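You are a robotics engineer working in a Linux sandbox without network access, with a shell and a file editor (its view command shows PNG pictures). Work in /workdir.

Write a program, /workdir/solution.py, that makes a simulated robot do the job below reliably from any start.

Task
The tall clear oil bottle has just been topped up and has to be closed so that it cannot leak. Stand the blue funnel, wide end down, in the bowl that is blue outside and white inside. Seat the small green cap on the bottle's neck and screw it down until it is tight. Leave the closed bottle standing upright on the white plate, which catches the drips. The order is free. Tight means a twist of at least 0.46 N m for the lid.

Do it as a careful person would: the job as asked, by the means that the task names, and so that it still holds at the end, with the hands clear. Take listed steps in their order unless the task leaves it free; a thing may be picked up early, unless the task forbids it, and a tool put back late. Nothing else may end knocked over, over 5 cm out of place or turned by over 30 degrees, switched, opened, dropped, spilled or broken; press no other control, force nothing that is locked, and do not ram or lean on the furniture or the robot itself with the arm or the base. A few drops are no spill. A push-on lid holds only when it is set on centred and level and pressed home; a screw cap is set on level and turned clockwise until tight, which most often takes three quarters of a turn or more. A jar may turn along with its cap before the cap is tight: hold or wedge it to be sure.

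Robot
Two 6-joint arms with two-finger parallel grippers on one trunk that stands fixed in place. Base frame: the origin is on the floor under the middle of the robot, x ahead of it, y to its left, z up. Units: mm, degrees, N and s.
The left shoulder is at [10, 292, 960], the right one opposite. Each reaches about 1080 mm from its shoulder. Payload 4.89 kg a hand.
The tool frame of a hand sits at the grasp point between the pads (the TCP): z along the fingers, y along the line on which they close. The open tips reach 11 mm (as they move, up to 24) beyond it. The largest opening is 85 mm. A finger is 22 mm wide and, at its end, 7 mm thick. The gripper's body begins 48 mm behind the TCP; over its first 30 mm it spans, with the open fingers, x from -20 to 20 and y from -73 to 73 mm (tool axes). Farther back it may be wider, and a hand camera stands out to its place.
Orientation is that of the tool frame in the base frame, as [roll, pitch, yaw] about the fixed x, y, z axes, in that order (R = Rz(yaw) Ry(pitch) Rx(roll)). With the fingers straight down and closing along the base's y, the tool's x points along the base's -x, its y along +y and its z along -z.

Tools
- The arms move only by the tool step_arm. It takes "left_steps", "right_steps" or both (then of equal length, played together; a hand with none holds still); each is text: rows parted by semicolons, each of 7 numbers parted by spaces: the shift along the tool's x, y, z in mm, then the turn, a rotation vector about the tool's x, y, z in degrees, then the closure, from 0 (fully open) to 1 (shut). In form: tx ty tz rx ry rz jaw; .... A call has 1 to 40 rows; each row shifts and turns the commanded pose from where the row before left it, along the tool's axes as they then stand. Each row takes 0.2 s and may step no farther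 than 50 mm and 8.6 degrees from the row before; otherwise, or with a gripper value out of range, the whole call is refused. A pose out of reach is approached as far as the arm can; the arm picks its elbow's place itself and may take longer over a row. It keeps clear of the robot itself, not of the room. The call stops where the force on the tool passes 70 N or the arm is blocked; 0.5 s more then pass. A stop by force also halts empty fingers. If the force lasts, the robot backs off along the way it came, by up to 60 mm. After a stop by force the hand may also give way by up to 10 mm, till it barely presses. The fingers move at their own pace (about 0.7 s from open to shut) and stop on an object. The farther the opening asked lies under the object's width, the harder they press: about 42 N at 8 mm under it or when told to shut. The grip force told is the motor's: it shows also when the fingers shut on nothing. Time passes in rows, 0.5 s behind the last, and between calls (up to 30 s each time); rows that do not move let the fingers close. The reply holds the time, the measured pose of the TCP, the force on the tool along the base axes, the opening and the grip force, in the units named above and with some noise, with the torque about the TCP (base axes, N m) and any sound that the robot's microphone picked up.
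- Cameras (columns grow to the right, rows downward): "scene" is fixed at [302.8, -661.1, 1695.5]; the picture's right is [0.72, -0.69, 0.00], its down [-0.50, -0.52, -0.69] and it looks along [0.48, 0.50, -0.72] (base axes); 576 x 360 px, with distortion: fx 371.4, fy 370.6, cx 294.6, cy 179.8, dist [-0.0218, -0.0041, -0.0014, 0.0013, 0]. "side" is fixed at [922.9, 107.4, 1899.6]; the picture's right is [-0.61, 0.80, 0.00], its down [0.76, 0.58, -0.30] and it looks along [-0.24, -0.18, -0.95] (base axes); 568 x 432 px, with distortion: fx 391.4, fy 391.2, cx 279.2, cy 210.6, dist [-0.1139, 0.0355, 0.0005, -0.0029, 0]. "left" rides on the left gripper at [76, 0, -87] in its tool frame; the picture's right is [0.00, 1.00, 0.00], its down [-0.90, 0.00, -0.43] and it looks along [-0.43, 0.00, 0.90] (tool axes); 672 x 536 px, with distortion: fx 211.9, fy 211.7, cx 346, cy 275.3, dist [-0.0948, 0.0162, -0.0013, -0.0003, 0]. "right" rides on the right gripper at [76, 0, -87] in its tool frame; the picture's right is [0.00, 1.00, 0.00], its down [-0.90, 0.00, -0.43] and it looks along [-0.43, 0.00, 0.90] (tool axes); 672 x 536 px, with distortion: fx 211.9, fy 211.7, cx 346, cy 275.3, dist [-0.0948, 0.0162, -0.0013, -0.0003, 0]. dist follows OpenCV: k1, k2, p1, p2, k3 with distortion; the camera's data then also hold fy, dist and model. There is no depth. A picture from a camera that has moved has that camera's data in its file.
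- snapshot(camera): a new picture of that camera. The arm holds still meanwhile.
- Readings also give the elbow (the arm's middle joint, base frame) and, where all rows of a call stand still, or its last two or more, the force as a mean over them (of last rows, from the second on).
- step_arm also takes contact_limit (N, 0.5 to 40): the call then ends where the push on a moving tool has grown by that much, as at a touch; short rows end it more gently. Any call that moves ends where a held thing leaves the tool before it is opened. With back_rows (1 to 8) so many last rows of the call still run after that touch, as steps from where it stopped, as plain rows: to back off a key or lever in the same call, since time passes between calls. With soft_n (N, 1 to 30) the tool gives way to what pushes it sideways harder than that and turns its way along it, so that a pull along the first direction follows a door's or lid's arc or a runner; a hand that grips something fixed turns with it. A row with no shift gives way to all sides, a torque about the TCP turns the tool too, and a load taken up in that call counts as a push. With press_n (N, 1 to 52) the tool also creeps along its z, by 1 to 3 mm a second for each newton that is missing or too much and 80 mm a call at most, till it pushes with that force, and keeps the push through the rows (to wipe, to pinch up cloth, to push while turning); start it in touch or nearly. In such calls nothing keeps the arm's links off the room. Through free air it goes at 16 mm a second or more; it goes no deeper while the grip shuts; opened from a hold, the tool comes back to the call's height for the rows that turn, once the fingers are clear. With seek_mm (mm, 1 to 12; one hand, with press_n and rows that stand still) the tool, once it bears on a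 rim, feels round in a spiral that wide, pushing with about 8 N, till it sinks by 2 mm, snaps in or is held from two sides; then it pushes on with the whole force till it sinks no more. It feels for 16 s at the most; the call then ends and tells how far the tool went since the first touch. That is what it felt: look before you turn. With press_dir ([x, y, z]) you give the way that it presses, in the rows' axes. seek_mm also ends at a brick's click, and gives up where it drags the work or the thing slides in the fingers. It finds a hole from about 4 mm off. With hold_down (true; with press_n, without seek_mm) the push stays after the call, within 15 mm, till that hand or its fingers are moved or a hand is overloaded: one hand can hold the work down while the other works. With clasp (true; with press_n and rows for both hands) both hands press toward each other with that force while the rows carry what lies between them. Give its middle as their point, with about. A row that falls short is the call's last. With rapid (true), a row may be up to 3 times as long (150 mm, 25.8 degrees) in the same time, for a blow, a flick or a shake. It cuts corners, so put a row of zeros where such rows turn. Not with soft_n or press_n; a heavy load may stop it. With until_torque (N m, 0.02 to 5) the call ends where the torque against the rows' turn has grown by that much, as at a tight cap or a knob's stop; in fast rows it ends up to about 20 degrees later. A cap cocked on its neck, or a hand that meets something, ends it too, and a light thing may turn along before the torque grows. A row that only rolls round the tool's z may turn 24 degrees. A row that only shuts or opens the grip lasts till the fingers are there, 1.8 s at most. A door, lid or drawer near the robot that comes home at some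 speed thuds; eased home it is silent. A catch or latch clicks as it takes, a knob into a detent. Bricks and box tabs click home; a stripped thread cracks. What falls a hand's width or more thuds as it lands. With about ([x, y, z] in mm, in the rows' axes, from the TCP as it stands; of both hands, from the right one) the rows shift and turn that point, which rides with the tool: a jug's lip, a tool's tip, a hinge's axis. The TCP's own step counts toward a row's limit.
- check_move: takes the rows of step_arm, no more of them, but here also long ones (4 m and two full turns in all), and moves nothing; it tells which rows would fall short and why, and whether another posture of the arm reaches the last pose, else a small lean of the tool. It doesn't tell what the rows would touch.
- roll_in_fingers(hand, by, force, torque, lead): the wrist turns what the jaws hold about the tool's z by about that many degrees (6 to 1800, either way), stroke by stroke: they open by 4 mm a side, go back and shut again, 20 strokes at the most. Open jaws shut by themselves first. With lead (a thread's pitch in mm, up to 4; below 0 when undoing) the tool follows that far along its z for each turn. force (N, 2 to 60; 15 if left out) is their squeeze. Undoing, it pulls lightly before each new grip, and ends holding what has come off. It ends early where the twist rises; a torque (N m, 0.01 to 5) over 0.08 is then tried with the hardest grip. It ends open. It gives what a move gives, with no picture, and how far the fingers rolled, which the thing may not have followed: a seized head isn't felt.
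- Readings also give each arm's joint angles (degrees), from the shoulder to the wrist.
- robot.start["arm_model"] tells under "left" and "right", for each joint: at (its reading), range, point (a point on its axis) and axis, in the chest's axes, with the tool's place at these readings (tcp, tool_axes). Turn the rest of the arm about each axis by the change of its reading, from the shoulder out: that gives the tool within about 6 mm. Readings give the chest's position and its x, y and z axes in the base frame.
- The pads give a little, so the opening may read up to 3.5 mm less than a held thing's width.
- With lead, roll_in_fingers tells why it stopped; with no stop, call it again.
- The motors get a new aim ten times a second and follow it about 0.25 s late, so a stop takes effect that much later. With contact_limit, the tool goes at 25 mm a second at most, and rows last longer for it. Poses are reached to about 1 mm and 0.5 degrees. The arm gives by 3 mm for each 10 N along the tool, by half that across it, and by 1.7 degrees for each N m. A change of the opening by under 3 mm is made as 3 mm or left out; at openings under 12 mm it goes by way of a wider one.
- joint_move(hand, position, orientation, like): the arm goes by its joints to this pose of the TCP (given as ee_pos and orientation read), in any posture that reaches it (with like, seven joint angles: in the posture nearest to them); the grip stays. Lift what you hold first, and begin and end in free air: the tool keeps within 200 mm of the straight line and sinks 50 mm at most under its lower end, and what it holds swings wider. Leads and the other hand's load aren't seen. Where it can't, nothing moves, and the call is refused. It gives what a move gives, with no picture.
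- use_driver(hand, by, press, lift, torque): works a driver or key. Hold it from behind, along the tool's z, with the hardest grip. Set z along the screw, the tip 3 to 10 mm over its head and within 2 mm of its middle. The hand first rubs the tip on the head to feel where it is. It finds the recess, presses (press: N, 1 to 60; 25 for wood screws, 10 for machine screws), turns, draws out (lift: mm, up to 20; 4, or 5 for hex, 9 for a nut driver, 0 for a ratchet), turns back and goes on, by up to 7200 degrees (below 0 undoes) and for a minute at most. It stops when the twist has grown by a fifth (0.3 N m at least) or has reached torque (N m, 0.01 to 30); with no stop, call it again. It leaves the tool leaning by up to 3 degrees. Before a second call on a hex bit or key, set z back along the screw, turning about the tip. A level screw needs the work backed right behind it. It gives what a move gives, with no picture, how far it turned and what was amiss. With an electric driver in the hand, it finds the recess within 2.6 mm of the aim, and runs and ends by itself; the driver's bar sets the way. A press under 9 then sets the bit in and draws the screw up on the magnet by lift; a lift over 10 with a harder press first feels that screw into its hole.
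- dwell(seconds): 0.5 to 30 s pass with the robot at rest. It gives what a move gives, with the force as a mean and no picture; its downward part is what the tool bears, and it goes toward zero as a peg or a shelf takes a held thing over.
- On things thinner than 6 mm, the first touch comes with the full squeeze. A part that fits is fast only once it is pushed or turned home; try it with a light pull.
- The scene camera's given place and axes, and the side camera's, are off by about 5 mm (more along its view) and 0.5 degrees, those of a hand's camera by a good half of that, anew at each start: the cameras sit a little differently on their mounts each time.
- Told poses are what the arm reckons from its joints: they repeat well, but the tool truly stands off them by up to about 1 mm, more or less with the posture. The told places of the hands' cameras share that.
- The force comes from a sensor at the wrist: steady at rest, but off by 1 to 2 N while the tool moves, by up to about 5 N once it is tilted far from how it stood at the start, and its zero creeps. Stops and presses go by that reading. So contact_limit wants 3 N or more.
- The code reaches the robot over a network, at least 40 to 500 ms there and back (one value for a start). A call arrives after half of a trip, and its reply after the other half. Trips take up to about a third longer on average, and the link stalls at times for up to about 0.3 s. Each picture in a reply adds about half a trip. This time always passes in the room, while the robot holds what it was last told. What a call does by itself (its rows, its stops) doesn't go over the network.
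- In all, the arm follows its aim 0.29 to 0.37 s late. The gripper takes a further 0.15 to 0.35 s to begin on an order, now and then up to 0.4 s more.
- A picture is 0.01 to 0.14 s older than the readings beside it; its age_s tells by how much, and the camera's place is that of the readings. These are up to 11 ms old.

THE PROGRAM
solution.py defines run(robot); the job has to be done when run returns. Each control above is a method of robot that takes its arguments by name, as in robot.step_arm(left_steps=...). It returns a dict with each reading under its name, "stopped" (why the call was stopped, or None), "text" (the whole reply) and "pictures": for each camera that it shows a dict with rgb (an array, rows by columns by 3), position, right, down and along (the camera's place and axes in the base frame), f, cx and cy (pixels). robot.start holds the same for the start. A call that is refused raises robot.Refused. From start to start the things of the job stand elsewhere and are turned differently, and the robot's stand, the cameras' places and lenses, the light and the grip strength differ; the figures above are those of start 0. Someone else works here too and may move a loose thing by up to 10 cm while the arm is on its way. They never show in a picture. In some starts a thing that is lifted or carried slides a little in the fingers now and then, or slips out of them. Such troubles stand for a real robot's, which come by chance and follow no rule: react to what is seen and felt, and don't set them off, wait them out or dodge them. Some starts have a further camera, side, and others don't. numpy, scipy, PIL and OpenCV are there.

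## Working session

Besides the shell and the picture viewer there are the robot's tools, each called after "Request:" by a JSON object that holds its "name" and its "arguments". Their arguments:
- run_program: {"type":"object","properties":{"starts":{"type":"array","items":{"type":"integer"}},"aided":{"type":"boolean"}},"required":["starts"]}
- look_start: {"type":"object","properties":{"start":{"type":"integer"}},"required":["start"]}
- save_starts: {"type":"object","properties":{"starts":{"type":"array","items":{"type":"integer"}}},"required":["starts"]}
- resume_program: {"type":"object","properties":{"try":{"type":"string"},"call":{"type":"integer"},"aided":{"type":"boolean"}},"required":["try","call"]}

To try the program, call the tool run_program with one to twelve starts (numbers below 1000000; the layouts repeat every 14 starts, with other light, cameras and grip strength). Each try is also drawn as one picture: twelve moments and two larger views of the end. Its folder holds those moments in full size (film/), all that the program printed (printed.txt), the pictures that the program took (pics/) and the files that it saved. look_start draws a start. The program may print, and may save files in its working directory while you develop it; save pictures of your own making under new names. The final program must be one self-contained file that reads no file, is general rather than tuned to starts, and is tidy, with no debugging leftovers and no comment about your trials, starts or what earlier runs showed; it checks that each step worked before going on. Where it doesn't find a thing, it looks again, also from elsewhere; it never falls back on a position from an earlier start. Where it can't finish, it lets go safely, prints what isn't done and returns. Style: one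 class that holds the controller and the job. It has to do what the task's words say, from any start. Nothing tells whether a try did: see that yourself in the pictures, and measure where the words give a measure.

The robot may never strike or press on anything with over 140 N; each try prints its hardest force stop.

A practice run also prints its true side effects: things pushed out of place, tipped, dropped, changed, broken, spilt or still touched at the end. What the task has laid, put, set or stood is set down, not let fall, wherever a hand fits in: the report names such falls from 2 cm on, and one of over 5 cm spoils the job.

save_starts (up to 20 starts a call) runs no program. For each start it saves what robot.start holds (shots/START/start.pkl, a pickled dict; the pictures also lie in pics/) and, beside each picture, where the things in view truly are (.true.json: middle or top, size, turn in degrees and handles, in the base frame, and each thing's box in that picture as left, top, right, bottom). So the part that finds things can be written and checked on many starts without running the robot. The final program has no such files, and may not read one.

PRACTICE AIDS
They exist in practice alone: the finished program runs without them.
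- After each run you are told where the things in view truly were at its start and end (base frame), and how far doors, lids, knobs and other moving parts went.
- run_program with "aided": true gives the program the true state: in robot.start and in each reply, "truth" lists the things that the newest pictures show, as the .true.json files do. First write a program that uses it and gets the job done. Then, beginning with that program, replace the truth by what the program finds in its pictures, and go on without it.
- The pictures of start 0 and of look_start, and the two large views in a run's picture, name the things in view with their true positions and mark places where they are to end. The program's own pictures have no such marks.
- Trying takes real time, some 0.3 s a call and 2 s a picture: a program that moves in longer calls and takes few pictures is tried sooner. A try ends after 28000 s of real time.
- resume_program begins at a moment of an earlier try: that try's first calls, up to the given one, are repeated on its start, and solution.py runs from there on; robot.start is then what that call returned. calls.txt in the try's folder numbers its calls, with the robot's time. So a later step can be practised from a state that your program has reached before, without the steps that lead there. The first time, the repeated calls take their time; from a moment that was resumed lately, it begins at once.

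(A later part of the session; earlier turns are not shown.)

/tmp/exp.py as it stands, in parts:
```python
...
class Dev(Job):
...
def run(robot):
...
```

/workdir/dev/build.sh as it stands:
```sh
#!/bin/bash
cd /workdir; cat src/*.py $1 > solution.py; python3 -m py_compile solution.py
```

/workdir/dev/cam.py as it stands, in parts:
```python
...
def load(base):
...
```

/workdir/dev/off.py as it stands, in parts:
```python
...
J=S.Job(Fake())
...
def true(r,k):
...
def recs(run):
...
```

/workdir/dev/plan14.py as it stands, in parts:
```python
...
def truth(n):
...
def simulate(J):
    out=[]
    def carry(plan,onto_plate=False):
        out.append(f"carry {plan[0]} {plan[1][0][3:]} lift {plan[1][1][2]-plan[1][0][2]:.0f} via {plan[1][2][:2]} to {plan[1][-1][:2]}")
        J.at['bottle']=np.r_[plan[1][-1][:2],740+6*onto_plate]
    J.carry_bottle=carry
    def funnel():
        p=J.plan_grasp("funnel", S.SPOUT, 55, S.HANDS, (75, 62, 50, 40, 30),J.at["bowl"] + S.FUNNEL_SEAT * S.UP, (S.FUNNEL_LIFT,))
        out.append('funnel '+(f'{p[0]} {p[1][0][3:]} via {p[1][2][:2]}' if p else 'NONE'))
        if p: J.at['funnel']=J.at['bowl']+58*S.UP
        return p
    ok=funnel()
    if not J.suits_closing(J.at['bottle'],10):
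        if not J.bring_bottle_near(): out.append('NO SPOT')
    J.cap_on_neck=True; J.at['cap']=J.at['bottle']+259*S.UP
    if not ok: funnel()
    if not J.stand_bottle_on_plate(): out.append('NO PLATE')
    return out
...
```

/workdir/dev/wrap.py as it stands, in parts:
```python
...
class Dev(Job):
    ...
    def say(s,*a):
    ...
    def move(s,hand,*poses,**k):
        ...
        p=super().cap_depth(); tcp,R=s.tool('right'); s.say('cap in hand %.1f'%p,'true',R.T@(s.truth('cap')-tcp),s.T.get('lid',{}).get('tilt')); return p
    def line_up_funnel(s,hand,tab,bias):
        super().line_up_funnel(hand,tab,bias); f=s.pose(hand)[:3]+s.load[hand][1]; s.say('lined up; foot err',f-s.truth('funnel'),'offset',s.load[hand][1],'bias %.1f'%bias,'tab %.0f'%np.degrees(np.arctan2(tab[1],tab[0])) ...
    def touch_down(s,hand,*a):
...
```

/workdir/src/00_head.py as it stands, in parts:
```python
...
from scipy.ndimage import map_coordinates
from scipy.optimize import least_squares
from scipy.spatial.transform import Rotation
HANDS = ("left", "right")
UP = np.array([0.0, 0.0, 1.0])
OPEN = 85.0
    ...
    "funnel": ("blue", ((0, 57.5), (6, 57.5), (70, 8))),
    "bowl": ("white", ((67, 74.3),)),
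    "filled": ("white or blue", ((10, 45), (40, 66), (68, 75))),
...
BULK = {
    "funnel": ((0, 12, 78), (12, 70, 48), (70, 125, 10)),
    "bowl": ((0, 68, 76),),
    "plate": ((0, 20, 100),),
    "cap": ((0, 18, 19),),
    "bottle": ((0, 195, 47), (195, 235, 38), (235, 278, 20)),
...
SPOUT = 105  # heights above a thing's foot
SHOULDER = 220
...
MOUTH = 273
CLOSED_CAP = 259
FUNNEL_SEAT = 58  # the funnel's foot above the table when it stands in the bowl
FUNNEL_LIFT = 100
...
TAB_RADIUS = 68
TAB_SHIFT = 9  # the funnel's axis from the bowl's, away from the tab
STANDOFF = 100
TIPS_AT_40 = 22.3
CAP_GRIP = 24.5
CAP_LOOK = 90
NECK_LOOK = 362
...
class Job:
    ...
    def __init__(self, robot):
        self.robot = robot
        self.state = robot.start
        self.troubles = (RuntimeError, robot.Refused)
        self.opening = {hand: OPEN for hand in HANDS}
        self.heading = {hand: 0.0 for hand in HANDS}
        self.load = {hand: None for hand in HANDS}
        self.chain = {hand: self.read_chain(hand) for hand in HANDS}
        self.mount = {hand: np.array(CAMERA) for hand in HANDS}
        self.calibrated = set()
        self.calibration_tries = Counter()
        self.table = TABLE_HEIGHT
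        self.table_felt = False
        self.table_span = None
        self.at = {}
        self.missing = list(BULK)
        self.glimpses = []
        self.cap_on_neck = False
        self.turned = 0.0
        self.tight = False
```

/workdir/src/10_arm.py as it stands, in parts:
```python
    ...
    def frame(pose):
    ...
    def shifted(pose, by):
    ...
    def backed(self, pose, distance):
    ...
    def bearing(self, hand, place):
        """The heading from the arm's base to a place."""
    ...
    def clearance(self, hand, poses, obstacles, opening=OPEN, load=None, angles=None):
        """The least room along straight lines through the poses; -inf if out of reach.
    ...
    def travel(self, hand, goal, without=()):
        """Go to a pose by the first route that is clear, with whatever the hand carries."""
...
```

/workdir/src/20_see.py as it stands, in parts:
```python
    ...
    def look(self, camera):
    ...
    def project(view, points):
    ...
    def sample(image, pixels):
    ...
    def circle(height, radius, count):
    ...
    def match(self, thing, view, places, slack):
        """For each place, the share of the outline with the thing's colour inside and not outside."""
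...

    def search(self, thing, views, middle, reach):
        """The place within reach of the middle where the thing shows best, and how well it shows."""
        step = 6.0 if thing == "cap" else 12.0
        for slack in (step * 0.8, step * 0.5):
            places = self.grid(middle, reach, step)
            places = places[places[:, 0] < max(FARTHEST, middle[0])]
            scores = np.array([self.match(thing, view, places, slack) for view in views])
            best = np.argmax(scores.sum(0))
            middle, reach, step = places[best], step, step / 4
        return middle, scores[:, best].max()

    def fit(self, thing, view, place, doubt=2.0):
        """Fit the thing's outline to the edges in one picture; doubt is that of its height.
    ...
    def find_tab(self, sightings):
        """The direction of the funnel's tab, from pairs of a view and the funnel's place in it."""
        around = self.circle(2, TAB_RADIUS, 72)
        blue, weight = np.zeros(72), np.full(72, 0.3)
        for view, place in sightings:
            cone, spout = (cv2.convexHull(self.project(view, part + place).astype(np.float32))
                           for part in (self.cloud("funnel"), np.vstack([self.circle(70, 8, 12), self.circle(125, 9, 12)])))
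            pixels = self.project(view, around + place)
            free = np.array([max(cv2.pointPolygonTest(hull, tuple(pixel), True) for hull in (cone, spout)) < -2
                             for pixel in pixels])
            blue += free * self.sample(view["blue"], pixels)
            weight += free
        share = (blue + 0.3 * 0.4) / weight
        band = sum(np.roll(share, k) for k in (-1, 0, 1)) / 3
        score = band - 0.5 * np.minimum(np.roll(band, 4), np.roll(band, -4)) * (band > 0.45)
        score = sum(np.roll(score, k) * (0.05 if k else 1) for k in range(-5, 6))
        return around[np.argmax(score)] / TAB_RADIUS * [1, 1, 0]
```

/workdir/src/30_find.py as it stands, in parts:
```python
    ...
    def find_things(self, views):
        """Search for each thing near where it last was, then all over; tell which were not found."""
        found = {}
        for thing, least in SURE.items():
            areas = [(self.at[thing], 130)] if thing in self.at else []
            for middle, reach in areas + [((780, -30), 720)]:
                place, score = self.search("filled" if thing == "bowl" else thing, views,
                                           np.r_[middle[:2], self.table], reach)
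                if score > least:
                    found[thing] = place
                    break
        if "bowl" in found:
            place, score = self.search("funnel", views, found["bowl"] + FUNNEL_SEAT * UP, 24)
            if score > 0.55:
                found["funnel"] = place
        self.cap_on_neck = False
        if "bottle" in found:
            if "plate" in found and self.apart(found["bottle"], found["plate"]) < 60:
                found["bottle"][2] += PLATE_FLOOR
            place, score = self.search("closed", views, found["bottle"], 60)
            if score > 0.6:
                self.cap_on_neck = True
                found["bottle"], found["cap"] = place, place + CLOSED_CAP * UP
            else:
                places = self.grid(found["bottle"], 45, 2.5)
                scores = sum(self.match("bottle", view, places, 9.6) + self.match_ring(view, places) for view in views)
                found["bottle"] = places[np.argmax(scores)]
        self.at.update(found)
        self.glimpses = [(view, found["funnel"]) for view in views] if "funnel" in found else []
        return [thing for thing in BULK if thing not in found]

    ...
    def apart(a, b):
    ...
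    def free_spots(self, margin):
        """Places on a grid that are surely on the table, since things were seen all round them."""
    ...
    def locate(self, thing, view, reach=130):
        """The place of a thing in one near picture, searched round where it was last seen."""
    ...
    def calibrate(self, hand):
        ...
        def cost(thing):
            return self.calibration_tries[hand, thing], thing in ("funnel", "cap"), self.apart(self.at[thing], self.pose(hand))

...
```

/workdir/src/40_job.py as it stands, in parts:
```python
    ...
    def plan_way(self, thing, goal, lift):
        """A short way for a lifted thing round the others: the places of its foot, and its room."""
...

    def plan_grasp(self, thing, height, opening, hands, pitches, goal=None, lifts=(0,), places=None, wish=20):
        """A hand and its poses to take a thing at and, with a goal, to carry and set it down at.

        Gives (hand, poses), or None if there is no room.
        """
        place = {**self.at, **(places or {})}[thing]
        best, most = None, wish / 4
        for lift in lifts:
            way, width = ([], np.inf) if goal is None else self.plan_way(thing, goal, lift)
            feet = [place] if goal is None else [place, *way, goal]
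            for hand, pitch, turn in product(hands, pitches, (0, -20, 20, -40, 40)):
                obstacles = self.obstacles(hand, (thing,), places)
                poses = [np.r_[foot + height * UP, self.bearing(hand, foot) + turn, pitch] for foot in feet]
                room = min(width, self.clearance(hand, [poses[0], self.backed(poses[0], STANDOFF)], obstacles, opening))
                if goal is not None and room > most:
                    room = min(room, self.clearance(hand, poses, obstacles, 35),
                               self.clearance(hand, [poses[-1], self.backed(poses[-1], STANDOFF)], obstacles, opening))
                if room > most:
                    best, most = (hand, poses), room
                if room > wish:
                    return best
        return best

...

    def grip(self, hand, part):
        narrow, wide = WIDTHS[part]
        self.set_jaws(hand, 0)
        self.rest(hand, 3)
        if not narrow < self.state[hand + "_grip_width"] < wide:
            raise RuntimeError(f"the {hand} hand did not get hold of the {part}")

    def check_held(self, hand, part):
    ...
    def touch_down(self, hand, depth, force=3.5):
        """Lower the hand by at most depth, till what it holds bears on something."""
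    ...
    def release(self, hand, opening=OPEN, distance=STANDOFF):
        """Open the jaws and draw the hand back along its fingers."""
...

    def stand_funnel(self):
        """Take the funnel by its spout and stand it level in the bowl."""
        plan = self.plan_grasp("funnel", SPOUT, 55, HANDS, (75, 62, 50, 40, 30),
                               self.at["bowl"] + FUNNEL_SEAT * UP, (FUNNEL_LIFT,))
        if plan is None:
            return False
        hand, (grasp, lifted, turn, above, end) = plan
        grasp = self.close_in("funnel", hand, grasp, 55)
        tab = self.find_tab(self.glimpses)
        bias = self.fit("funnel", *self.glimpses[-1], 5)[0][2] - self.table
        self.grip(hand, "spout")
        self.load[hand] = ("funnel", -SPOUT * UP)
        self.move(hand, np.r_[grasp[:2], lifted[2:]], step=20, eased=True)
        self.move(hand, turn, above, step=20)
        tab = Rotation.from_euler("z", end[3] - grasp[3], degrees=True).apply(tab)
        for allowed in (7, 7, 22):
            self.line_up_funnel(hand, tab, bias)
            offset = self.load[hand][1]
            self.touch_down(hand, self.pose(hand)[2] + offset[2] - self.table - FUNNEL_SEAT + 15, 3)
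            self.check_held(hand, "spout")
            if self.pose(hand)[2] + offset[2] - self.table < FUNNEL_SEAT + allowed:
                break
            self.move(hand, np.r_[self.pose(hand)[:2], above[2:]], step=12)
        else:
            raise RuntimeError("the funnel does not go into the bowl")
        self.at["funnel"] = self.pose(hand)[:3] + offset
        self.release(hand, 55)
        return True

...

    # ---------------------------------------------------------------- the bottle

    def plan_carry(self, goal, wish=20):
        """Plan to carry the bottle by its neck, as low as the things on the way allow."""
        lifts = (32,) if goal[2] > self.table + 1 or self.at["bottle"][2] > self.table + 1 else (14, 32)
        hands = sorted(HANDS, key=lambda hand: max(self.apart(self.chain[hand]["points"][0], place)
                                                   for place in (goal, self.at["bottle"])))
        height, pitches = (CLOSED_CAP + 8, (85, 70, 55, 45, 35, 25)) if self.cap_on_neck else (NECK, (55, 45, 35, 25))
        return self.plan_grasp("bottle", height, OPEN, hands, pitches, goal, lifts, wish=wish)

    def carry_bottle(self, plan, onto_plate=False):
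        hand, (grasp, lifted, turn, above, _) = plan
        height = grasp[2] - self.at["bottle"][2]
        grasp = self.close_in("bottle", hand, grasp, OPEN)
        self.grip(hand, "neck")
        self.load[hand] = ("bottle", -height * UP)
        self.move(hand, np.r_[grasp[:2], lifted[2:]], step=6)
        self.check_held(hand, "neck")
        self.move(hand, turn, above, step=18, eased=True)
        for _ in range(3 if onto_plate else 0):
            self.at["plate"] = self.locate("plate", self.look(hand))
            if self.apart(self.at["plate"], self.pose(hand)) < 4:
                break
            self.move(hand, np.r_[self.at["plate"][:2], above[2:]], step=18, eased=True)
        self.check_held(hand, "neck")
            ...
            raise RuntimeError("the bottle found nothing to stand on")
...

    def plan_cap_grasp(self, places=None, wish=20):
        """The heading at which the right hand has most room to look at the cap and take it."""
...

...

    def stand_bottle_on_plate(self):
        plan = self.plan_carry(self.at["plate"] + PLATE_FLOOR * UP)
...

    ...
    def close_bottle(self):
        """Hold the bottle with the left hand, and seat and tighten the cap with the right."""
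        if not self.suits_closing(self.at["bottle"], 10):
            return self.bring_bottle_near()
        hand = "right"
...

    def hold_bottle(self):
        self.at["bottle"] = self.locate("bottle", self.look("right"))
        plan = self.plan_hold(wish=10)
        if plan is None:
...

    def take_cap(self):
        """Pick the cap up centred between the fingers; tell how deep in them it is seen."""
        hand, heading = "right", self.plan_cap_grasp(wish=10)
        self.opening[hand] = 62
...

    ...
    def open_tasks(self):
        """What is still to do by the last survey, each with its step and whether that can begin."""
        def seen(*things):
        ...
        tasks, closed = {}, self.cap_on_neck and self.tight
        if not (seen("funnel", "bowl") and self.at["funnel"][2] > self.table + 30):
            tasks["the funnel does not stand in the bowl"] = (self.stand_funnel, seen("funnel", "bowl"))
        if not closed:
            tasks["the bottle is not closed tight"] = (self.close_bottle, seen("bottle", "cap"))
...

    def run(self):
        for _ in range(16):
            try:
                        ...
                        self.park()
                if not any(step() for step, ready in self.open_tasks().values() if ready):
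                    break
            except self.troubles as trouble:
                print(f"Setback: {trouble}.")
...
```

```bash
cd /workdir && for n in $(seq 43 54); do grep -E "^[0-9]+ (tab|grip (left|right) spout|lined up|touch (left|right) \[[^]]* [89][0-9][0-9]\.?[0-9]* )" runs/015_start$n/printed.txt | head -9 | cut -c1-170 | sed "s/^/$n: /"; done
```

```text
43: 20 table 741.4
43: 92 tab -5 true -5.0
43: 95 grip left spout 18.0 37.0 [714.2   7.2 847.3 -31.9  75. ]
43: 103 lined up; foot err [-0.2  0.3  3.5] funnel:[742.4 282.2 829. ] yaw 16.0 tilt 0 bowl:[751. 285. 740.] yaw -165.0 tilt None
43: 109 touch left [742.6 282.2 904.  -11.   75.1] True [-1.4, -0.8, -0.1]
43: 307 touch right [ 817.3 -423.6 1014.6    0.1   85.4] True [0.2, 0.8, -4.4]
44: 17 table 740.2
44: 67 tab 105 true 102.0
44: 70 grip left spout 18.0 35.4 [623.1 -74.4 845.6 -41.7  75.1]
44: 78 lined up; foot err [2.  0.2 1.8] funnel:[613.4 279.3 829. ] yaw 130.0 tilt 0 bowl:[608. 287. 740.] yaw 175.0 tilt None
44: 83 touch left [615.7 278.3 903.  -13.4  74.6] True [0.7, -1.4, 0.3]
45: 19 table 739.0
45: 72 tab -135 true -135.0
45: 76 grip left spout 17.9 41.9 [713.9 131.9 844.1 -23.8  75.3]
45: 84 lined up; foot err [-2.3  0.3  6.6] funnel:[772.3 459.5 829. ] yaw -109.0 tilt 0 bowl:[769. 452. 740.] yaw 136.0 tilt None
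45: 89 touch left [773.4 460.2 902.4   2.4  74.9] True [0.9, 1.6, 1.6]
46: 21 table 740.1
46: 296 tab -20 true -20.0
46: 300 grip left spout 18.0 28.7 [881.3 153.1 844.7 -18.1  75. ]
46: 308 lined up; foot err [1.2 0.1 1.4] funnel:[680.5 263.3 828. ] yaw -19.0 tilt 0 bowl:[690. 261. 740.] yaw -121.0 tilt None
46: 313 touch left [681.6 263.7 902.  -14.4  74.7] True [-1.4, 0.0, 1.0]
47: 21 table 740.7
47: 85 tab 60 true 55.0
47: 89 grip left spout 17.6 29.7 [914.7 121.8 845.2 -19.6  74.8]
47: 133 tab 65 true 64.0
47: 137 grip left spout 18.0 29.5 [980.8  76.7 846.1 -20.5  61.9]
47: 158 touch left [981.5  75.9 846.2  -4.4  62.1] True [0.0, 0.2, 0.2]
47: 185 tab 80 true 80.0
47: 190 grip left spout 17.6 29.7 [982.4  75.  846.3 -20.8  62. ]
47: 200 lined up; foot err [ 1.7 -2.5  8. ] funnel:[787.2 356.1 812. ] yaw 97.0 tilt 3 bowl:[787. 363. 740.] yaw -119.0 tilt None
48: 20 table 740.0
48: 75 tab 160 true 159.0
48: 78 grip left spout 18.0 40.7 [734.3 194.7 845.1 -18.5  75. ]
48: 87 lined up; foot err [-3.7  0.6 10. ] funnel:[811.  423.8 830. ] yaw 179.0 tilt 0 bowl:[799. 424. 740.] yaw 124.0 tilt None
48: 92 touch left [810.1 422.9 903.8   0.7  75.2] True [-1.2, -0.8, 1.1]
48: 94 lined up; foot err [-3.3  1.2  9.9] funnel:[811.  422.7 829. ] yaw 178.0 tilt 0 bowl:[800. 424. 740.] yaw 124.0 tilt None
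48: 99 touch left [810.2 422.9 903.5   0.2  75.1] True [-1.0, -0.7, 1.5]
48: 100 lined up; foot err [-3.3  1.2  9.5] funnel:[811.  422.8 830. ] yaw 179.0 tilt 0 bowl:[800. 424. 740.] yaw 124.0 tilt None
48: 105 touch left [810.4 423.2 903.5   0.7  75. ] True [-1.1, -0.6, 0.4]
49: 18 table 740.3
49: 80 tab -10 true -12.0
49: 84 grip left spout 17.9 28.0 [817.7 186.3 845.5 -17.7  74.8]
49: 91 lined up; foot err [-1.4  0.7  3.8] funnel:[718.1 448.6 830. ] yaw 8.0 tilt 0 bowl:[727. 451. 740.] yaw 75.0 tilt None
49: 96 touch left [719.6 448.9 903.9   2.6  75.2] True [-0.7, -0.5, 1.0]
49: 281 touch right [ 859.5 -341.3 1014.1    5.5   84.8] True [0.2, 0.0, -4.3]
50: 18 table 740.1
50: 65 tab -85 true -86.0
50: 68 grip left spout 18.0 42.2 [647.3 250.4 845.1 -15.9  75. ]
50: 74 lined up; foot err [-0.7 -0.4  5.2] funnel:[747.1 460.2 829. ] yaw -67.0 tilt 0 bowl:[751. 453. 740.] yaw -107.0 tilt None
50: 79 touch left [749.  461.3 901.9   2.6  75.1] True [-1.7, 1.1, 1.7]
50: 111 touch right [ 846.6 -208.8 1014.6   14.9   54.5] True [0.4, -0.2, -0.4]
50: 140 touch right [ 863.6 -269.9 1003.    10.7   55.1] True [0.0, -2.2, -5.6]
50: 208 touch right [ 860.4 -270.9 1026.3  167.6   89.9] True [-0.3, 0.6, -0.2]
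50: 275 touch right [ 842.7 -491.8 1013.3   -5.2   85.1] True [-0.3, -0.1, -4.9]
51: 19 table 739.6
51: 71 tab -140 true -140.0
51: 74 grip left spout 17.6 40.0 [649.    6.8 845.1 -35.3  74.9]
51: 82 lined up; foot err [-3.4 -0.4  8.7] funnel:[716.1 322.1 829. ] yaw -114.0 tilt 0 bowl:[710. 314. 740.] yaw 143.0 tilt None
51: 86 touch left [716.7 322.4 903.1  -9.2  75.2] True [-0.4, 2.1, 1.7]
51: 158 touch right [ 840.9 -246.4 1025.3  169.2   90.1] True [-0.5, -0.1, -0.5]
52: 19 table 740.4
52: 74 tab -125 true -127.0
52: 77 grip left spout 17.6 38.2 [744.8 103.2 845.3 -25.   75.2]
52: 85 lined up; foot err [-2.4  0.5  8.1] funnel:[813.3 343.5 830. ] yaw -109.0 tilt 1 bowl:[808. 336. 740.] yaw -55.0 tilt None
52: 90 touch left [812.2 344.2 904.2  -6.9  75. ] True [0.4, 1.5, 0.5]
52: 291 touch right [ 843.4 -532.8 1013.9   -8.8   84.9] True [-0.5, -0.1, -4.0]
53: 18 table 740.2
53: 70 tab 120 true 122.0
53: 73 grip left spout 18.0 38.8 [691.8  49.2 845.7 -30.5  75. ]
53: 82 lined up; foot err [ 1.6 -0.9  2.1] funnel:[694.  393.6 830. ] yaw 154.0 tilt 0 bowl:[688. 398. 740.] yaw 30.0 tilt None
53: 86 touch left [696.1 392.5 904.1  -1.7  74.6] True [1.2, -0.4, 1.2]
54: 21 table 740.1
54: 82 tab 40 true 43.0
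54: 86 grip left spout 18.0 30.6 [767.7  69.  844.6 -26.4  74.8]
54: 95 lined up; foot err [-3.3 -0.4  3.4] funnel:[869.9 354.9 831. ] yaw 66.0 tilt 0 bowl:[872. 363. 740.] yaw 163.0 tilt None
54: 101 touch left [868.1 353.9 902.2  -3.7  74.9] True [-0.5, -0.9, 0.0]
54: 140 touch right [ 851.  -258.2 1004.6   11.7   55.2] True [-0.2, 1.0, -5.2]
54: 228 touch right [ 850.2 -261.1 1026.2  169.1   90.1] True [0.3, -0.6, 0.8]
54: 306 touch right [ 896.4 -483.1 1013.7   -4.4   85. ] True [-0.2, 0.7, -4.2]
```

```bash
cd /workdir && python3 - <<'EOF'
def sub(path, old, new):
    s=open(path).read()
    assert s.count(old)==1, (path, old[:60], s.count(old))
    open(path,'w').write(s.replace(old,new))
s=open('src/20_see.py').read()
s=s.rstrip('\n')+'''

    def cover(self, view, clouds, corner, size):
        """How much of each pixel of a window the convex bodies cover."""
        drawn = np.zeros((size, size), np.uint8)
        for cloud in clouds:
            hull = cv2.convexHull(np.int32(16 * (self.project(view, cloud) - corner)))
            cv2.fillConvexPoly(drawn, hull, 255, cv2.LINE_AA, 4)
        return drawn / 255

    def find_lean(self, views, bowl):
        """The place and the axis of the funnel in the bowl, by the blue that shows over the bowl's rim."""
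        windows = []
        for view in views:
            around = self.project(view, np.vstack([self.circle(height, 85, 12) for height in (20, 190)]) + bowl)
            corner, size = around.min(0).round(), int(min(np.ptp(around, axis=0).max(), 500))
            blue = cv2.warpAffine(view["blue"], np.c_[np.eye(2), -corner], (size, size))
            outer = self.cover(view, [1.12 * self.cloud("filled") - 10 * UP + bowl], corner, size)
            inner = self.cover(view, [self.circle(67, 72, 48) + bowl], corner, size)
            windows.append((view, corner, size, (1 - outer + inner) * (1 - 2 * blue)))

        def placed(guess):
            turn = Rotation.from_rotvec([*guess[3:], 0], degrees=True)
            return bowl + guess[:3] + (FUNNEL_SEAT + 30) * UP - 30 * turn.apply(UP), turn

        def misfit(guess):
            foot, turn = placed(guess)
            clouds = [turn.apply(self.cloud(part)[::2]) + foot for part in ("funnel", "spout")]
            return sum(np.sum(weights * self.cover(view, clouds, corner, size)) / size
                       for view, corner, size, weights in windows)

        starts = np.array([(0, 0, 0, 0, 0), *((0, 0, -12, *tilt[:2]) for tilt in self.circle(0, 25, 4))])
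        tries = [minimize(misfit, start, method="Nelder-Mead", options={
            "initial_simplex": np.vstack([start, start + 10 * np.eye(5)]), "xatol": 0.5, "fatol": 1}) for start in starts]
        foot, turn = placed(min(tries, key=lambda result: result.fun).x)
        return foot, turn.apply(UP)

'''
open('src/20_see.py','w').write(s)
sub('src/00_head.py','import least_squares','import least_squares, minimize')
sub('src/00_head.py','''    "bowl": ("white", ((67''','''    "spout": ("blue", ((70, 9), (125, 8))),
    "bowl": ("white", ((67''')
sub('src/20_see.py','''            cone, spout = (cv2.convexHull(self.project(view, part + place).astype(np.float32))
                           for part in (self.cloud("funnel"), np.vstack([self.circle(70, 8, 12), self.circle(125, 9, 12)])))
''','''            cone, spout = (cv2.convexHull(self.project(view, self.cloud(part) + place).astype(np.float32))
                           for part in ("funnel", "spout"))
''')
EOF
cat > dev/t_lean.py <<'EOF'
import sys; sys.path.insert(0,'/workdir/dev')
from off import *
from multiprocessing import Pool
def one(run):
    R=recs(run); out=[]
    sv=[r for r in R if r['caller'][-1]=='survey' or r['caller'][-2]=='survey']
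    prs=[p for p in zip(sv[0::2],sv[1::2]) if p[1]['T']['funnel']['centre'][2]>825]
    for a,b in prs[-2:]:
        V=[view(a),view(b)]; bowl=J.search('filled',V,true(b,'bowl')*[1,1,0]+[2,2,740],24)[0]
        t0=time.time(); foot,ax=J.find_lean(V,bowl)
        out.append(f"tilt {np.degrees(np.arccos(ax[2])):.0f} dir {np.degrees(np.arctan2(ax[1],ax[0])):.0f} (true {b['T']['funnel']['tilt']}) foot err {foot-true(b,'funnel')} {time.time()-t0:.1f}s")
    return run[-7:]+' | '+' | '.join(out)
with Pool(2) as P:
    for l in P.map(one,sorted(glob.glob(sys.argv[1]))): print(l)
EOF
time python3 dev/t_lean.py '/workdir/runs/01[57]_*'
```

```text
start43 | tilt 2 dir 53 (true 1) foot err [-1.8 -0.  -0.3] 0.3s | tilt 2 dir 54 (true 1) foot err [-2.7  0.2 -0.4] 0.2s
start44 | tilt 2 dir -164 (true 1) foot err [-0.4 -1.   0.8] 0.3s | tilt 2 dir 166 (true 1) foot err [-0.7 -1.1  0.3] 0.3s
start45 | tilt 2 dir -152 (true 1) foot err [ 0.1  3.1 -4.5] 0.2s | tilt 1 dir -153 (true 1) foot err [-1.   1.5 -2.4] 0.2s
start46 | 
start47 | tilt 2 dir 106 (true 3) foot err [ 1.4 -4.   0.7] 0.3s | tilt 2 dir 112 (true 3) foot err [-0.1 -4.7  2.4] 0.3s
start48 | tilt 1 dir -69 (true 1) foot err [-3.4  3.9 -2.5] 0.2s | tilt 1 dir -87 (true 1) foot err [-3.6  3.5 -1.8] 0.2s
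start49 | tilt 2 dir 71 (true 1) foot err [ 3.1  0.7 -7.5] 0.2s | tilt 1 dir 96 (true 1) foot err [ 3.6  0.6 -7.5] 0.3s
start50 | tilt 1 dir -57 (true 1) foot err [-7.2 -2.   2.8] 0.2s | tilt 1 dir -57 (true 1) foot err [-7.1 -2.   3. ] 0.2s
start51 | tilt 0 dir -67 (true 0) foot err [ 1.4  2.2 -7.7] 0.3s | tilt 0 dir -70 (true 0) foot err [ 1.6  2.2 -7.9] 0.3s
start52 | tilt 2 dir -166 (true 0) foot err [ 0.3 -2.3 -1.1] 0.2s | tilt 2 dir -167 (true 0) foot err [-0.4 -2.3 -0.1] 0.2s
start53 | tilt 2 dir 166 (true 2) foot err [-3.3 -1.5  2.6] 0.2s | tilt 2 dir 168 (true 2) foot err [-2.5 -1.6  2.8] 0.2s
start54 | tilt 1 dir -155 (true 1) foot err [ 0.6 -0.7 -0.7] 0.2s | tilt 2 dir -154 (true 1) foot err [-0.2 -1.1 -1. ] 0.2s
start55 | tilt 0 dir -162 (true 0) foot err [ 0.2 -0.2 -4.1] 0.2s
start56 | tilt 3 dir -168 (true 1) foot err [ 4.2 -0.2 -1.1] 0.2s | tilt 3 dir -176 (true 1) foot err [ 4.1 -0.4 -1.3] 0.2s
start57 | tilt 1 dir 82 (true 1) foot err [ 1.3 -0.4 -3.8] 0.2s | tilt 1 dir 60 (true 1) foot err [ 0.7 -0.5 -3.2] 0.3s
start58 | tilt 1 dir -107 (true 0) foot err [ 1.1  0.1 -1.2] 0.2s | tilt 1 dir -138 (true 0) foot err [ 1.2  0.2 -1.8] 0.2s
start59 | tilt 35 dir 66 (true 30) foot err [-18.9 -36.2  28.8] 0.3s | tilt 35 dir 66 (true 30) foot err [-18.3 -36.4  29.4] 0.3s
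start60 | tilt 1 dir 27 (true 1) foot err [-3.8  1.4 -2.5] 0.3s | tilt 1 dir 50 (true 1) foot err [-3.4  1.8 -3.1] 0.3s
start61 | tilt 1 dir -88 (true 1) foot err [-8.4 -2.5  6.5] 0.3s | tilt 1 dir -74 (true 1) foot err [-8.7 -2.6  6.1] 0.3s
start62 | tilt 1 dir 156 (true 0) foot err [  9.8   2.3 -12.9] 0.3s | tilt 0 dir 165 (true 0) foot err [ 10.2   2.3 -12.6] 0.3s
start63 | tilt 0 dir -171 (true 0) foot err [  4.6   6.7 -13.1] 0.2s | tilt 0 dir 134 (true 0) foot err [  4.    6.3 -12.9] 0.3s
start64 | tilt 1 dir -101 (true 1) foot err [-0.7  1.6 -0.9] 0.3s | tilt 1 dir -87 (true 1) foot err [-1.2  0.8 -0.5] 0.2s
start65 | tilt 1 dir 170 (true 0) foot err [ 4.4 -2.  -8.1] 0.2s | tilt 1 dir 173 (true 0) foot err [ 4.  -2.5 -7.7] 0.2s
start66 | tilt 1 dir -122 (true 2) foot err [ 0.5  1.3 -0.8] 0.3s | tilt 2 dir -121 (true 2) foot err [-0.8  0.9  0.4] 0.2s
real	0m9.688s
user	0m16.681s
sys	0m0.590s
```

```bash
cd /workdir && cat > dev/t_inb.py <<'EOF'
import sys; sys.path.insert(0,'/workdir/dev')
from off import *
from multiprocessing import Pool
def one(run):
    R=recs(run); out=[]
    sv=[r for r in R if r['caller'][-1]=='survey' or r['caller'][-2]=='survey']
    for a,b in zip(sv[0::2],sv[1::2]):
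        V=[view(a),view(b)]; bowl=true(b,'bowl')*[1,1,0]+[2,2,740]
        sh=[J.sample(v['blue'],J.project(v,J.circle(67,35,24)+bowl)).mean() for v in V]
        out.append((int(b['T']['funnel']['centre'][2]>825),round(float(sh[0]),2),round(float(sh[1]),2),run[-2:]))
    return out
with Pool(2) as P: A=sum(P.map(one,sorted(glob.glob(sys.argv[1]))),[])
print(sorted({a for a in A if a[0]},key=lambda a:a[1]+a[2])[:12])
print(sorted({a for a in A if not a[0]},key=lambda a:-a[1]-a[2])[:12])
EOF
time python3 dev/t_inb.py '/workdir/runs/01[57]_*'
```

```text
[(1, 0.52, 0.75, '59'), (1, 0.52, 0.76, '59'), (1, 0.53, 0.78, '59'), (1, 0.95, 0.97, '60'), (1, 0.96, 0.97, '60'), (1, 0.96, 0.98, '60'), (1, 0.94, 1.0, '47'), (1, 0.97, 0.97, '60'), (1, 0.95, 1.0, '47'), (1, 1.0, 0.95, '62'), (1, 1.0, 0.96, '62'), (1, 1.0, 0.97, '62')]
[(0, 0.0, 0.0, '50'), (0, 0.0, 0.0, '56'), (0, 0.0, 0.0, '66'), (0, 0.0, 0.0, '46'), (0, 0.0, 0.0, '51'), (0, 0.0, 0.0, '64'), (0, 0.0, 0.0, '62'), (0, 0.0, 0.0, '63'), (0, 0.0, 0.0, '53'), (0, 0.0, 0.0, '47'), (0, 0.0, 0.0, '59'), (0, 0.0, 0.0, '65')]
real	0m5.781s
user	0m10.259s
sys	0m0.495s
```

```bash
cd /workdir && python3 - <<'EOF'
def sub(path, old, new):
    s=open(path).read()
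    assert s.count(old)==1, (path, old[:60], s.count(old))
    open(path,'w').write(s.replace(old,new))
def between(path, a, b, new):
    s=open(path).read(); i=s.index(a); j=s.index(b,i)
    open(path,'w').write(s[:i]+new+s[j:])
J='src/40_job.py'; F='src/30_find.py'; H='src/00_head.py'
sub(H,'''        self.calibration_tries = Counter()
''','')
sub(H,'''        self.glimpses = []
''','''        self.views = []
        self.tries = Counter()
        self.funnel_in_bowl = False
        self.lean = UP  # the funnel's axis
        self.tab = np.zeros(3)  # the direction of its tab once it is over the bowl
        self.bias = 0.0  # by how much a hand's camera sees it too high
''')
sub(H,'FUNNEL_SEAT = 58 ','FUNNEL_SEAT = 57 ')
sub(H,'TAB_SHIFT = 9 ','TAB_SHIFT = 11 ')
s=open(F).read().replace('calibration_tries','tries'); open(F,'w').write(s)
sub(F,'''                place, score = self.search("filled" if thing == "bowl" else thing, views,
                                           np.r_[middle[:2], self.table], reach)
''','''                place, score = self.search("filled" if thing == "bowl" else thing, views,
                                           np.r_[middle[:2], self.table], reach,
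                                           found.get("plate") if thing == "bowl" else None)
''')
sub('src/20_see.py','''    def search(self, thing, views, middle, reach):
''','''    def search(self, thing, views, middle, reach, away_from=None):
''')
sub('src/20_see.py','''            scores = np.array([self.match(thing, view, places, slack) for view in views])
''','''            if away_from is not None:
                places = places[self.apart(places, away_from) > 120]
            if not len(places):
                return middle, 0.0
            scores = np.array([self.match(thing, view, places, slack) for view in views])
''')
sub(F,'''        if "bowl" in found:
            place, score = self.search("funnel", views, found["bowl"] + FUNNEL_SEAT * UP, 24)
            if score > 0.55:
                found["funnel"] = place
''','''        self.funnel_in_bowl = "bowl" in found and 0.4 < np.mean(
            [self.sample(view["blue"], self.project(view, self.circle(67, 35, 24) + found["bowl"])) for view in views])
        if self.funnel_in_bowl:
            found["funnel"], self.lean = self.find_lean(views, found["bowl"])
''')
sub(F,'''        self.glimpses = [(view, found["funnel"]) for view in views] if "funnel" in found else []
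''','''        self.views = views
''')
between(J,'    def plan_grasp(','    def grip(','''    def plan_grasp(self, thing, height, opening, hands, pitches, goal=None, lifts=(0,), places=None, least=4):
        """A hand and its poses to take a thing at and, with a goal, to carry and set it down at.

        Gives (hand, poses), or None if there is not the least room asked for.
        """
        place = {**self.at, **(places or {})}[thing]
        best, most = None, least
        for lift in lifts:
            way, width = ([], np.inf) if goal is None else self.plan_way(thing, goal, lift)
            feet = [place] if goal is None else [place, *way, goal]
            for hand, pitch, turn in product(hands, pitches, (0, -20, 20, -40, 40)):
                obstacles = self.obstacles(hand, (thing,), places)
                poses = [np.r_[foot + height * UP, self.bearing(hand, foot) + turn, pitch] for foot in feet]
                room = min(width, self.clearance(hand, [poses[0], self.backed(poses[0], STANDOFF)], obstacles, opening))
                if goal is not None and room > most:
                    room = min(room, self.clearance(hand, poses, obstacles, 35),
                               self.clearance(hand, [poses[-1], self.backed(poses[-1], STANDOFF)], obstacles, opening))
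                if room > most:
                    best, most = (hand, poses), room
                if room > AMPLE:
                    return best
        return best

    def close_in(self, thing, hand, grasp, opening):
        """Bring the open jaws round a thing, looking at it on the way.

        Gives the pose reached, and the views with the thing's place in each.
        """
        reach, sightings = grasp[:3] - self.at[thing], []
        self.opening[hand] = opening
        self.travel(hand, self.backed(grasp, STANDOFF))
        for distance, allowed in ((55, 25), (0, 6)):
            view = self.look(hand)
            before, self.at[thing] = self.at[thing], self.locate(thing, view)
            if self.apart(before, self.at[thing]) > allowed:
                raise RuntimeError(f"the {thing} has moved")
            sightings.append((view, self.at[thing]))
            grasp = np.r_[self.at[thing] + reach, grasp[3:]]
            self.move(hand, self.backed(grasp, distance), step=10, **({} if distance else {"contact_limit": 6}))
        return grasp, sightings

''')
between(J,'    def stand_funnel(','    # ---------------------------------------------------------------- the bottle','''    def fetch_funnel(self):
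        """Take the funnel from the table by its spout and stand it in the bowl."""
        plan = self.plan_grasp("funnel", SPOUT, 55, HANDS, (75, 62, 50, 40, 30),
                               self.at["bowl"] + FUNNEL_SEAT * UP, (FUNNEL_LIFT,))
        if plan is None:
            return False
        hand, (grasp, lifted, turn, above, end) = plan
        surveyed = [(view, self.at["funnel"]) for view in self.views]
        grasp, sightings = self.close_in("funnel", hand, grasp, 55)
        self.tab = Rotation.from_euler("z", end[3] - grasp[3], degrees=True).apply(self.find_tab(surveyed + sightings))
        self.bias = self.fit("funnel", *sightings[-1], 5)[0][2] - self.table
        self.grip(hand, "spout")
        self.load[hand] = ("funnel", -SPOUT * UP)
        self.move(hand, np.r_[grasp[:2], lifted[2:]], step=20, eased=True)
        self.move(hand, turn, above, step=20)
        self.seat_funnel(hand)
        return True

    def righting_poses(self, hand, pitch, near):
        """Poses to take the leaning funnel at and turn it level, at a heading near the one given."""
        heading = near + (np.degrees(np.arctan2(self.lean[1], self.lean[0])) - near + 90) % 180 - 90
        ahead = self.frame([0, 0, 0, heading, 0])[:, 2]
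        grasp = np.r_[self.at["funnel"] + SPOUT * self.lean, heading, pitch + np.degrees(np.arcsin(self.lean @ ahead))]
        above = np.r_[self.at["bowl"] + (FUNNEL_LIFT + SPOUT) * UP, heading, pitch]
        return [self.backed(grasp, STANDOFF), grasp, np.r_[grasp[:2], above[2] + 15, grasp[3:]], above]

    def right_funnel(self):
        """Lift the funnel that leans in the bowl, turn it level and seat it again."""
        for hand, pitch in product(HANDS, (75, 62, 50, 88)):
            poses = self.righting_poses(hand, pitch, self.bearing(hand, self.at["bowl"]))
            if self.clearance(hand, poses, self.obstacles(hand, ("funnel",)), 55) > 10:
                break
        else:
            return False
        self.opening[hand] = 55
        self.travel(hand, poses[0])
        self.at["funnel"], self.lean = self.find_lean(self.views + [self.look(hand)], self.at["bowl"])
        standoff, grasp, lifted, above = self.righting_poses(hand, pitch, poses[0][3])
        self.move(hand, standoff, self.backed(grasp, 55), step=15)
        self.move(hand, grasp, step=10, contact_limit=6)
        self.grip(hand, "spout")
        self.load[hand] = ("funnel", -SPOUT * UP)
        self.move(hand, lifted, above, step=12)
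        self.seat_funnel(hand)
        return True

    def seat_funnel(self, hand):
        """Lower the held funnel into the bowl, again if its rim or its tab catches on the bowl's."""
        high, shift = self.pose(hand)[2], TAB_SHIFT
        for allowed in (3, 3, 5, 22):
            self.line_up_funnel(hand, -shift * self.tab)
            seat = self.table + FUNNEL_SEAT - self.load[hand][1][2]
            self.touch_down(hand, self.pose(hand)[2] - seat + 15, 3)
            self.check_held(hand, "spout")
            short = self.pose(hand)[2] - seat
            if short < allowed:
                self.release(hand, 55)
                return
            shift = TAB_SHIFT + (-1 if short > 8.5 else 1)
            self.move(hand, np.r_[self.pose(hand)[:2], high, self.pose(hand)[3:]], step=12)
        raise RuntimeError("the funnel does not go into the bowl")

    def line_up_funnel(self, hand, offset):
        """Bring the held funnel over the bowl, by the offset from its middle."""
        for _ in range(5):
            self.check_held(hand, "spout")
            view, pose = self.look(hand), self.pose(hand)
            foot, share = self.fit("funnel", view, pose[:3] + self.load[hand][1], 5)
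            if share < 0.3:
                foot, share = self.fit("funnel", view, self.search("funnel", [view], foot, 24)[0], 8)
            if share < 0.3:
                raise RuntimeError("the funnel is not seen in the hand")
            foot = self.fit("funnel", view, foot - self.bias * UP, 0.3)[0]
            self.load[hand] = ("funnel", foot - pose[:3])
            self.at["bowl"] = self.locate("bowl", view)
            shift = (self.at["bowl"] + offset - foot) * [1, 1, 0]
            if np.linalg.norm(shift) < 0.8:
                return
            self.move(hand, self.shifted(pose, shift), step=12)

''')
sub(J,'def plan_carry(self, goal, wish=20):','def plan_carry(self, goal):')
sub(J,'goal, lifts, wish=wish)','goal, lifts)')
sub(J,'''        grasp = self.close_in("bottle", hand, grasp, OPEN)
''','''        grasp, _ = self.close_in("bottle", hand, grasp, OPEN)
''')
between(J,'    def plan_cap_grasp(','    def stand_bottle_on_plate(','''    def plan_cap_grasp(self, places=None, least=0):
        """The heading at which the right hand has room to look at the cap and take it, or None."""
        cap, best, most = self.at["cap"], None, least
        obstacles = self.obstacles("right", ("cap",), places)
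        for turn in (0, 30, -30, 60, -60, 90, -90, 115, -115):
            heading = self.bearing("right", cap) + turn
            above = [np.r_[cap + CAP_LOOK * UP, heading + side, 90] for side in (50, -50, 0)]
            room = self.clearance("right", above + [np.r_[cap + CAP_GRIP * UP, heading, 90]], obstacles, 62)
            if room > most:
                best, most = heading, room
            if room > AMPLE:
                break
        return best

    def plan_hold(self, places=None, least=0):
        return self.plan_grasp("bottle", SHOULDER, OPEN, ("left",), (20, 30), places=places, least=least)

    def suits_closing(self, spot, least):
        """Whether the bottle can be held and capped at this spot, with room and reach to spare."""
        places, top = {"bottle": spot}, np.r_[spot + NECK_LOOK * UP, self.bearing("right", spot), 90]
        beyond = self.shifted(top, -least * self.frame(top)[:, 0])
        column = [beyond, self.shifted(top, (MOUTH - NECK_LOOK) * UP)]
        return (self.clearance("right", column, self.obstacles("right", ("bottle", "cap"))) > least
                and self.plan_hold(places, least) is not None
                and (self.cap_on_neck or self.plan_cap_grasp(places, least) is not None))

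    def bring_bottle_near(self):
        """Carry the bottle to where both hands can work on it, toward the plate."""
        bottle = self.at["bottle"]
        for margin, space, least in ((45, 85, 15), (25, 65, 9), (10, 60, 5)):
            spots = self.free_spots(margin)
            for thing, place in self.at.items():
                if thing != "bottle" and not (thing == "cap" and self.cap_on_neck):
                    spots = spots[self.apart(spots, place) > BULK[thing][0][2] + space]
            cost = self.apart(spots, bottle) + 0.5 * self.apart(spots, self.at.get("plate", bottle))
            for spot in spots[np.argsort(cost)]:
                plan = self.suits_closing(spot, least) and self.plan_carry(spot)
                if plan:
                    self.carry_bottle(plan)
                    self.tries["bring"] += 1
                    return True
        return False

''')
sub(J,'''        if not self.suits_closing(self.at["bottle"], 10):
''','''        if not self.suits_closing(self.at["bottle"], 0 if self.tries["bring"] else 5):
''')
sub(J,'self.plan_hold(wish=10)','self.plan_hold()')
sub(J,'self.plan_cap_grasp(wish=10)','self.plan_cap_grasp()')
sub(J,'''        if not (seen("funnel", "bowl") and self.at["funnel"][2] > self.table + 30):
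            tasks["the funnel does not stand in the bowl"] = (self.stand_funnel, seen("funnel", "bowl"))
''','''        if not self.funnel_in_bowl:
            tasks["the funnel is not in the bowl"] = (self.fetch_funnel, seen("funnel", "bowl"))
        elif self.lean[2] < np.cos(np.radians(8)):
            tasks["the funnel leans in the bowl"] = (self.right_funnel, True)
''')
sub(J,'''                if not any(step() for step, ready in self.open_tasks().values() if ready):
                    break
''','''                if not self.take_step():
                    break
''')
sub(J,'''    def run(self):
''','''    def take_step(self):
        """Do the first step that can be done; one that was tried often lets the others go first."""
        steps = [step for step, ready in self.open_tasks().values() if ready]
        for step in sorted(steps, key=lambda step: self.tries[step] // 3):
            self.tries[step] += 1
            if step():
                return True
        return False

    def run(self):
''')
sub(H,'STANDOFF = 100\n','STANDOFF = 100\nAMPLE = 20\n')
sub('dev/wrap.py','''    def line_up_funnel(s,hand,tab,bias):
        super().line_up_funnel(hand,tab,bias);''','''    def find_lean(s,*a):
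        f,ax=super().find_lean(*a); s.say('lean %.0f dir %.0f'%(np.degrees(np.arccos(ax[2])),np.degrees(np.arctan2(ax[1],ax[0]))),'true',s.T.get('funnel',{}).get('tilt')); return f,ax
    def line_up_funnel(s,hand,off):
        tab=s.tab; bias=s.bias; super().line_up_funnel(hand,off); s.say('shift want %.1f true %.1f'%(np.linalg.norm(off),(s.truth('bowl')-s.truth('funnel'))@tab));''')
sub('dev/plan14.py',"J.suits_closing(J.at['bottle'],10)","J.suits_closing(J.at['bottle'],5)")
EOF
python3 dev/plan14.py | cut -c1-150
```

```text
0 {'funnel': [753.0, -54.0], 'bowl': [869.0, 254.0], 'plate': [758.0, -462.0], 'bottle': [890.0, 46.0], 'cap': [780.0, -206.0]}
     funnel left [-34.4  75. ] via [693.   90.5]
     carry left [-24.3  55. ] lift 14 via [844.  -21.8] to [798.  -89.5]
     carry right [24.1 85. ] lift 32 via [ 778.  -275.8] to [ 758. -462.]
    t 0.6
1 {'funnel': [773.0, 74.0], 'bowl': [751.0, 285.0], 'plate': [817.0, -424.0], 'bottle': [919.0, 63.0], 'cap': [725.0, -153.0]}
     funnel left [-25.9  75. ] via [762.  179.4]
     carry left [-22.6  55. ] lift 14 via [838.5  19. ] to [758. -25.]
     carry right [29.5 85. ] lift 32 via [ 787.5 -224.5] to [ 817. -424.]
    t 1.3
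2 {'funnel': [622.0, -73.0], 'bowl': [608.0, 287.0], 'plate': [766.0, -416.0], 'bottle': [872.0, 70.0], 'cap': [680.0, -201.0]}
     funnel left [-41.2  75. ] via [615.  107.1]
     carry left [-23.3  55. ] lift 14 via [827.8   2.5] to [783.5 -65. ]
     carry right [26.1 85. ] lift 32 via [ 774.8 -240.5] to [ 766. -416.]
    t 0.5
3 {'funnel': [713.0, 133.0], 'bowl': [769.0, 452.0], 'plate': [694.0, -437.0], 'bottle': [862.0, 87.0], 'cap': [682.0, -148.0]}
     funnel left [-23.7  75. ] via [741.  292.5]
     carry left [-22.5  55. ] lift 14 via [815.5  24.5] to [769. -38.]
     carry right [28.3 85. ] lift 32 via [ 731.5 -237.5] to [ 694. -437.]
    t 0.5
4 {'funnel': [880.0, 153.0], 'bowl': [690.0, 261.0], 'plate': [828.0, -480.0], 'bottle': [640.0, -75.0], 'cap': [734.0, -99.0]}
     funnel left [-18.  75.] via [784.8 207.2]
     carry right [30.7 55. ] lift 14 via [644.2 -40. ] to [648.3  -5. ]
     carry right [35.2 85. ] lift 32 via [ 738.2 -242.5] to [ 828. -480.]
    t 2.8
5 {'funnel': [914.0, 122.0], 'bowl': [787.0, 363.0], 'plate': [760.0, -599.0], 'bottle': [915.0, -54.0], 'cap': [780.0, -201.0]}
     funnel left [-19.2  75. ] via [850.6 242.4]
     carry right [23.2 55. ] lift 14 via [853.3 -63.8] to [791.6 -73.5]
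     carry right [25.4 85. ] lift 32 via [ 775.8 -336.2] to [ 760. -599.]
    t 0.6
6 {'funnel': [734.0, 194.0], 'bowl': [799.0, 424.0], 'plate': [859.0, -355.0], 'bottle': [943.0, -47.0], 'cap': [780.0, -152.0]}
     funnel left [-18.5  75. ] via [766.7 309.2]
     carry right [22.9 55. ] lift 14 via [849.1 -36.5] to [755.2 -26. ]
     carry right [29.6 85. ] lift 32 via [ 807.1 -190.5] to [ 859. -355.]
    t 0.7
7 {'funnel': [758.0, 226.0], 'bowl': [727.0, 451.0], 'plate': [859.0, -340.0], 'bottle': [906.0, -106.0], 'cap': [780.0, -98.0]}
     funnel left [-15.5  75. ] via [742.6 338.5]
     carry right [20.4 55. ] lift 14 via [853.  10.] to [733.  10.]
     carry right [32.6 85. ] lift 32 via [ 796. -165.] to [ 859. -340.]
    t 2.5
8 {'funnel': [646.0, 251.0], 'bowl': [751.0, 453.0], 'plate': [844.0, -489.0], 'bottle': [945.0, -39.0], 'cap': [732.0, -150.0]}
     funnel left [-16.1  75. ] via [698.7 352. ]
     carry right [23.3 55. ] lift 14 via [ 896.1 -133.8] to [ 847.2 -228.5]
     carry right [13.7 85. ] lift 32 via [ 845.6 -358.8] to [ 844. -489.]
    t 0.9
9 {'funnel': [649.0, 6.0], 'bowl': [710.0, 314.0], 'plate': [691.0, -528.0], 'bottle': [842.0, -247.0], 'cap': [678.0, -148.0]}
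     funnel left [-35.1  75. ] via [679.3 160.2]
     carry right [12.5 85. ] lift 32 via [ 766.5 -387.5] to [ 691. -528.]
    t 0.1
10 {'funnel': [746.0, 103.0], 'bowl': [808.0, 336.0], 'plate': [845.0, -532.0], 'bottle': [980.0, 108.0], 'cap': [770.0, -153.0]}
     funnel left [-24.8  75. ] via [777.  219.5]
     carry left [-18.7  55. ] lift 14 via [872.3  42.2] to [764.5 -23.5]
     carry right [29.4 85. ] lift 32 via [ 804.8 -277.8] to [ 845. -532.]
    t 1.7
11 {'funnel': [691.0, 50.0], 'bowl': [688.0, 398.0], 'plate': [738.0, -491.0], 'bottle': [832.0, 72.0], 'cap': [726.0, -192.0]}
     funnel left [-30.4  75. ] via [678.1 133. ]
     carry left [-24.3  55. ] lift 14 via [800.1  20. ] to [768.1 -32. ]
     carry right [28.7 85. ] lift 32 via [ 753.1 -261.5] to [ 738. -491.]
    t 0.6
12 {'funnel': [768.0, 69.0], 'bowl': [872.0, 363.0], 'plate': [899.0, -481.0], 'bottle': [962.0, -38.0], 'cap': [780.0, -152.0]}
     funnel left [-26.4  75. ] via [819.8 216.1]
     carry right [22.9 55. ] lift 14 via [ 909.2 -153.8] to [ 856.3 -269.5]
     carry right [10.7 85. ] lift 32 via [ 877.7 -375.2] to [ 899. -481.]
    t 0.9
13 {'funnel': [919.0, -59.0], 'bowl': [739.0, 243.0], 'plate': [799.0, -407.0], 'bottle': [793.0, -92.0], 'cap': [732.0, -204.0]}
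     funnel left [-69.1  50. ] via [904.   -7.5]
     carry right [24.1 85. ] lift 32 via [ 796.  -249.5] to [ 799. -407.]
    t 0.3
```

```bash
cd /workdir && cp dev/wrap.py /tmp/exp.py && cat >> /tmp/exp.py <<'EOF'
Dev.close_bottle=lambda s: False
Dev.say=lambda s,*a: print('%.0f'%s.state['time'],*a) if 'locate' not in str(a[0]) else None
EOF
dev/build.sh /tmp/exp.py; tail -3 runs/019_start59/calls.txt; tail -3 runs/020_start59/calls.txt
```

```text
115 158.2 s step_arm
116 159.8 s step_arm
117 159.8 s snapshot
53 85.9 s step_arm
54 87.5 s step_arm
55 87.6 s snapshot
```

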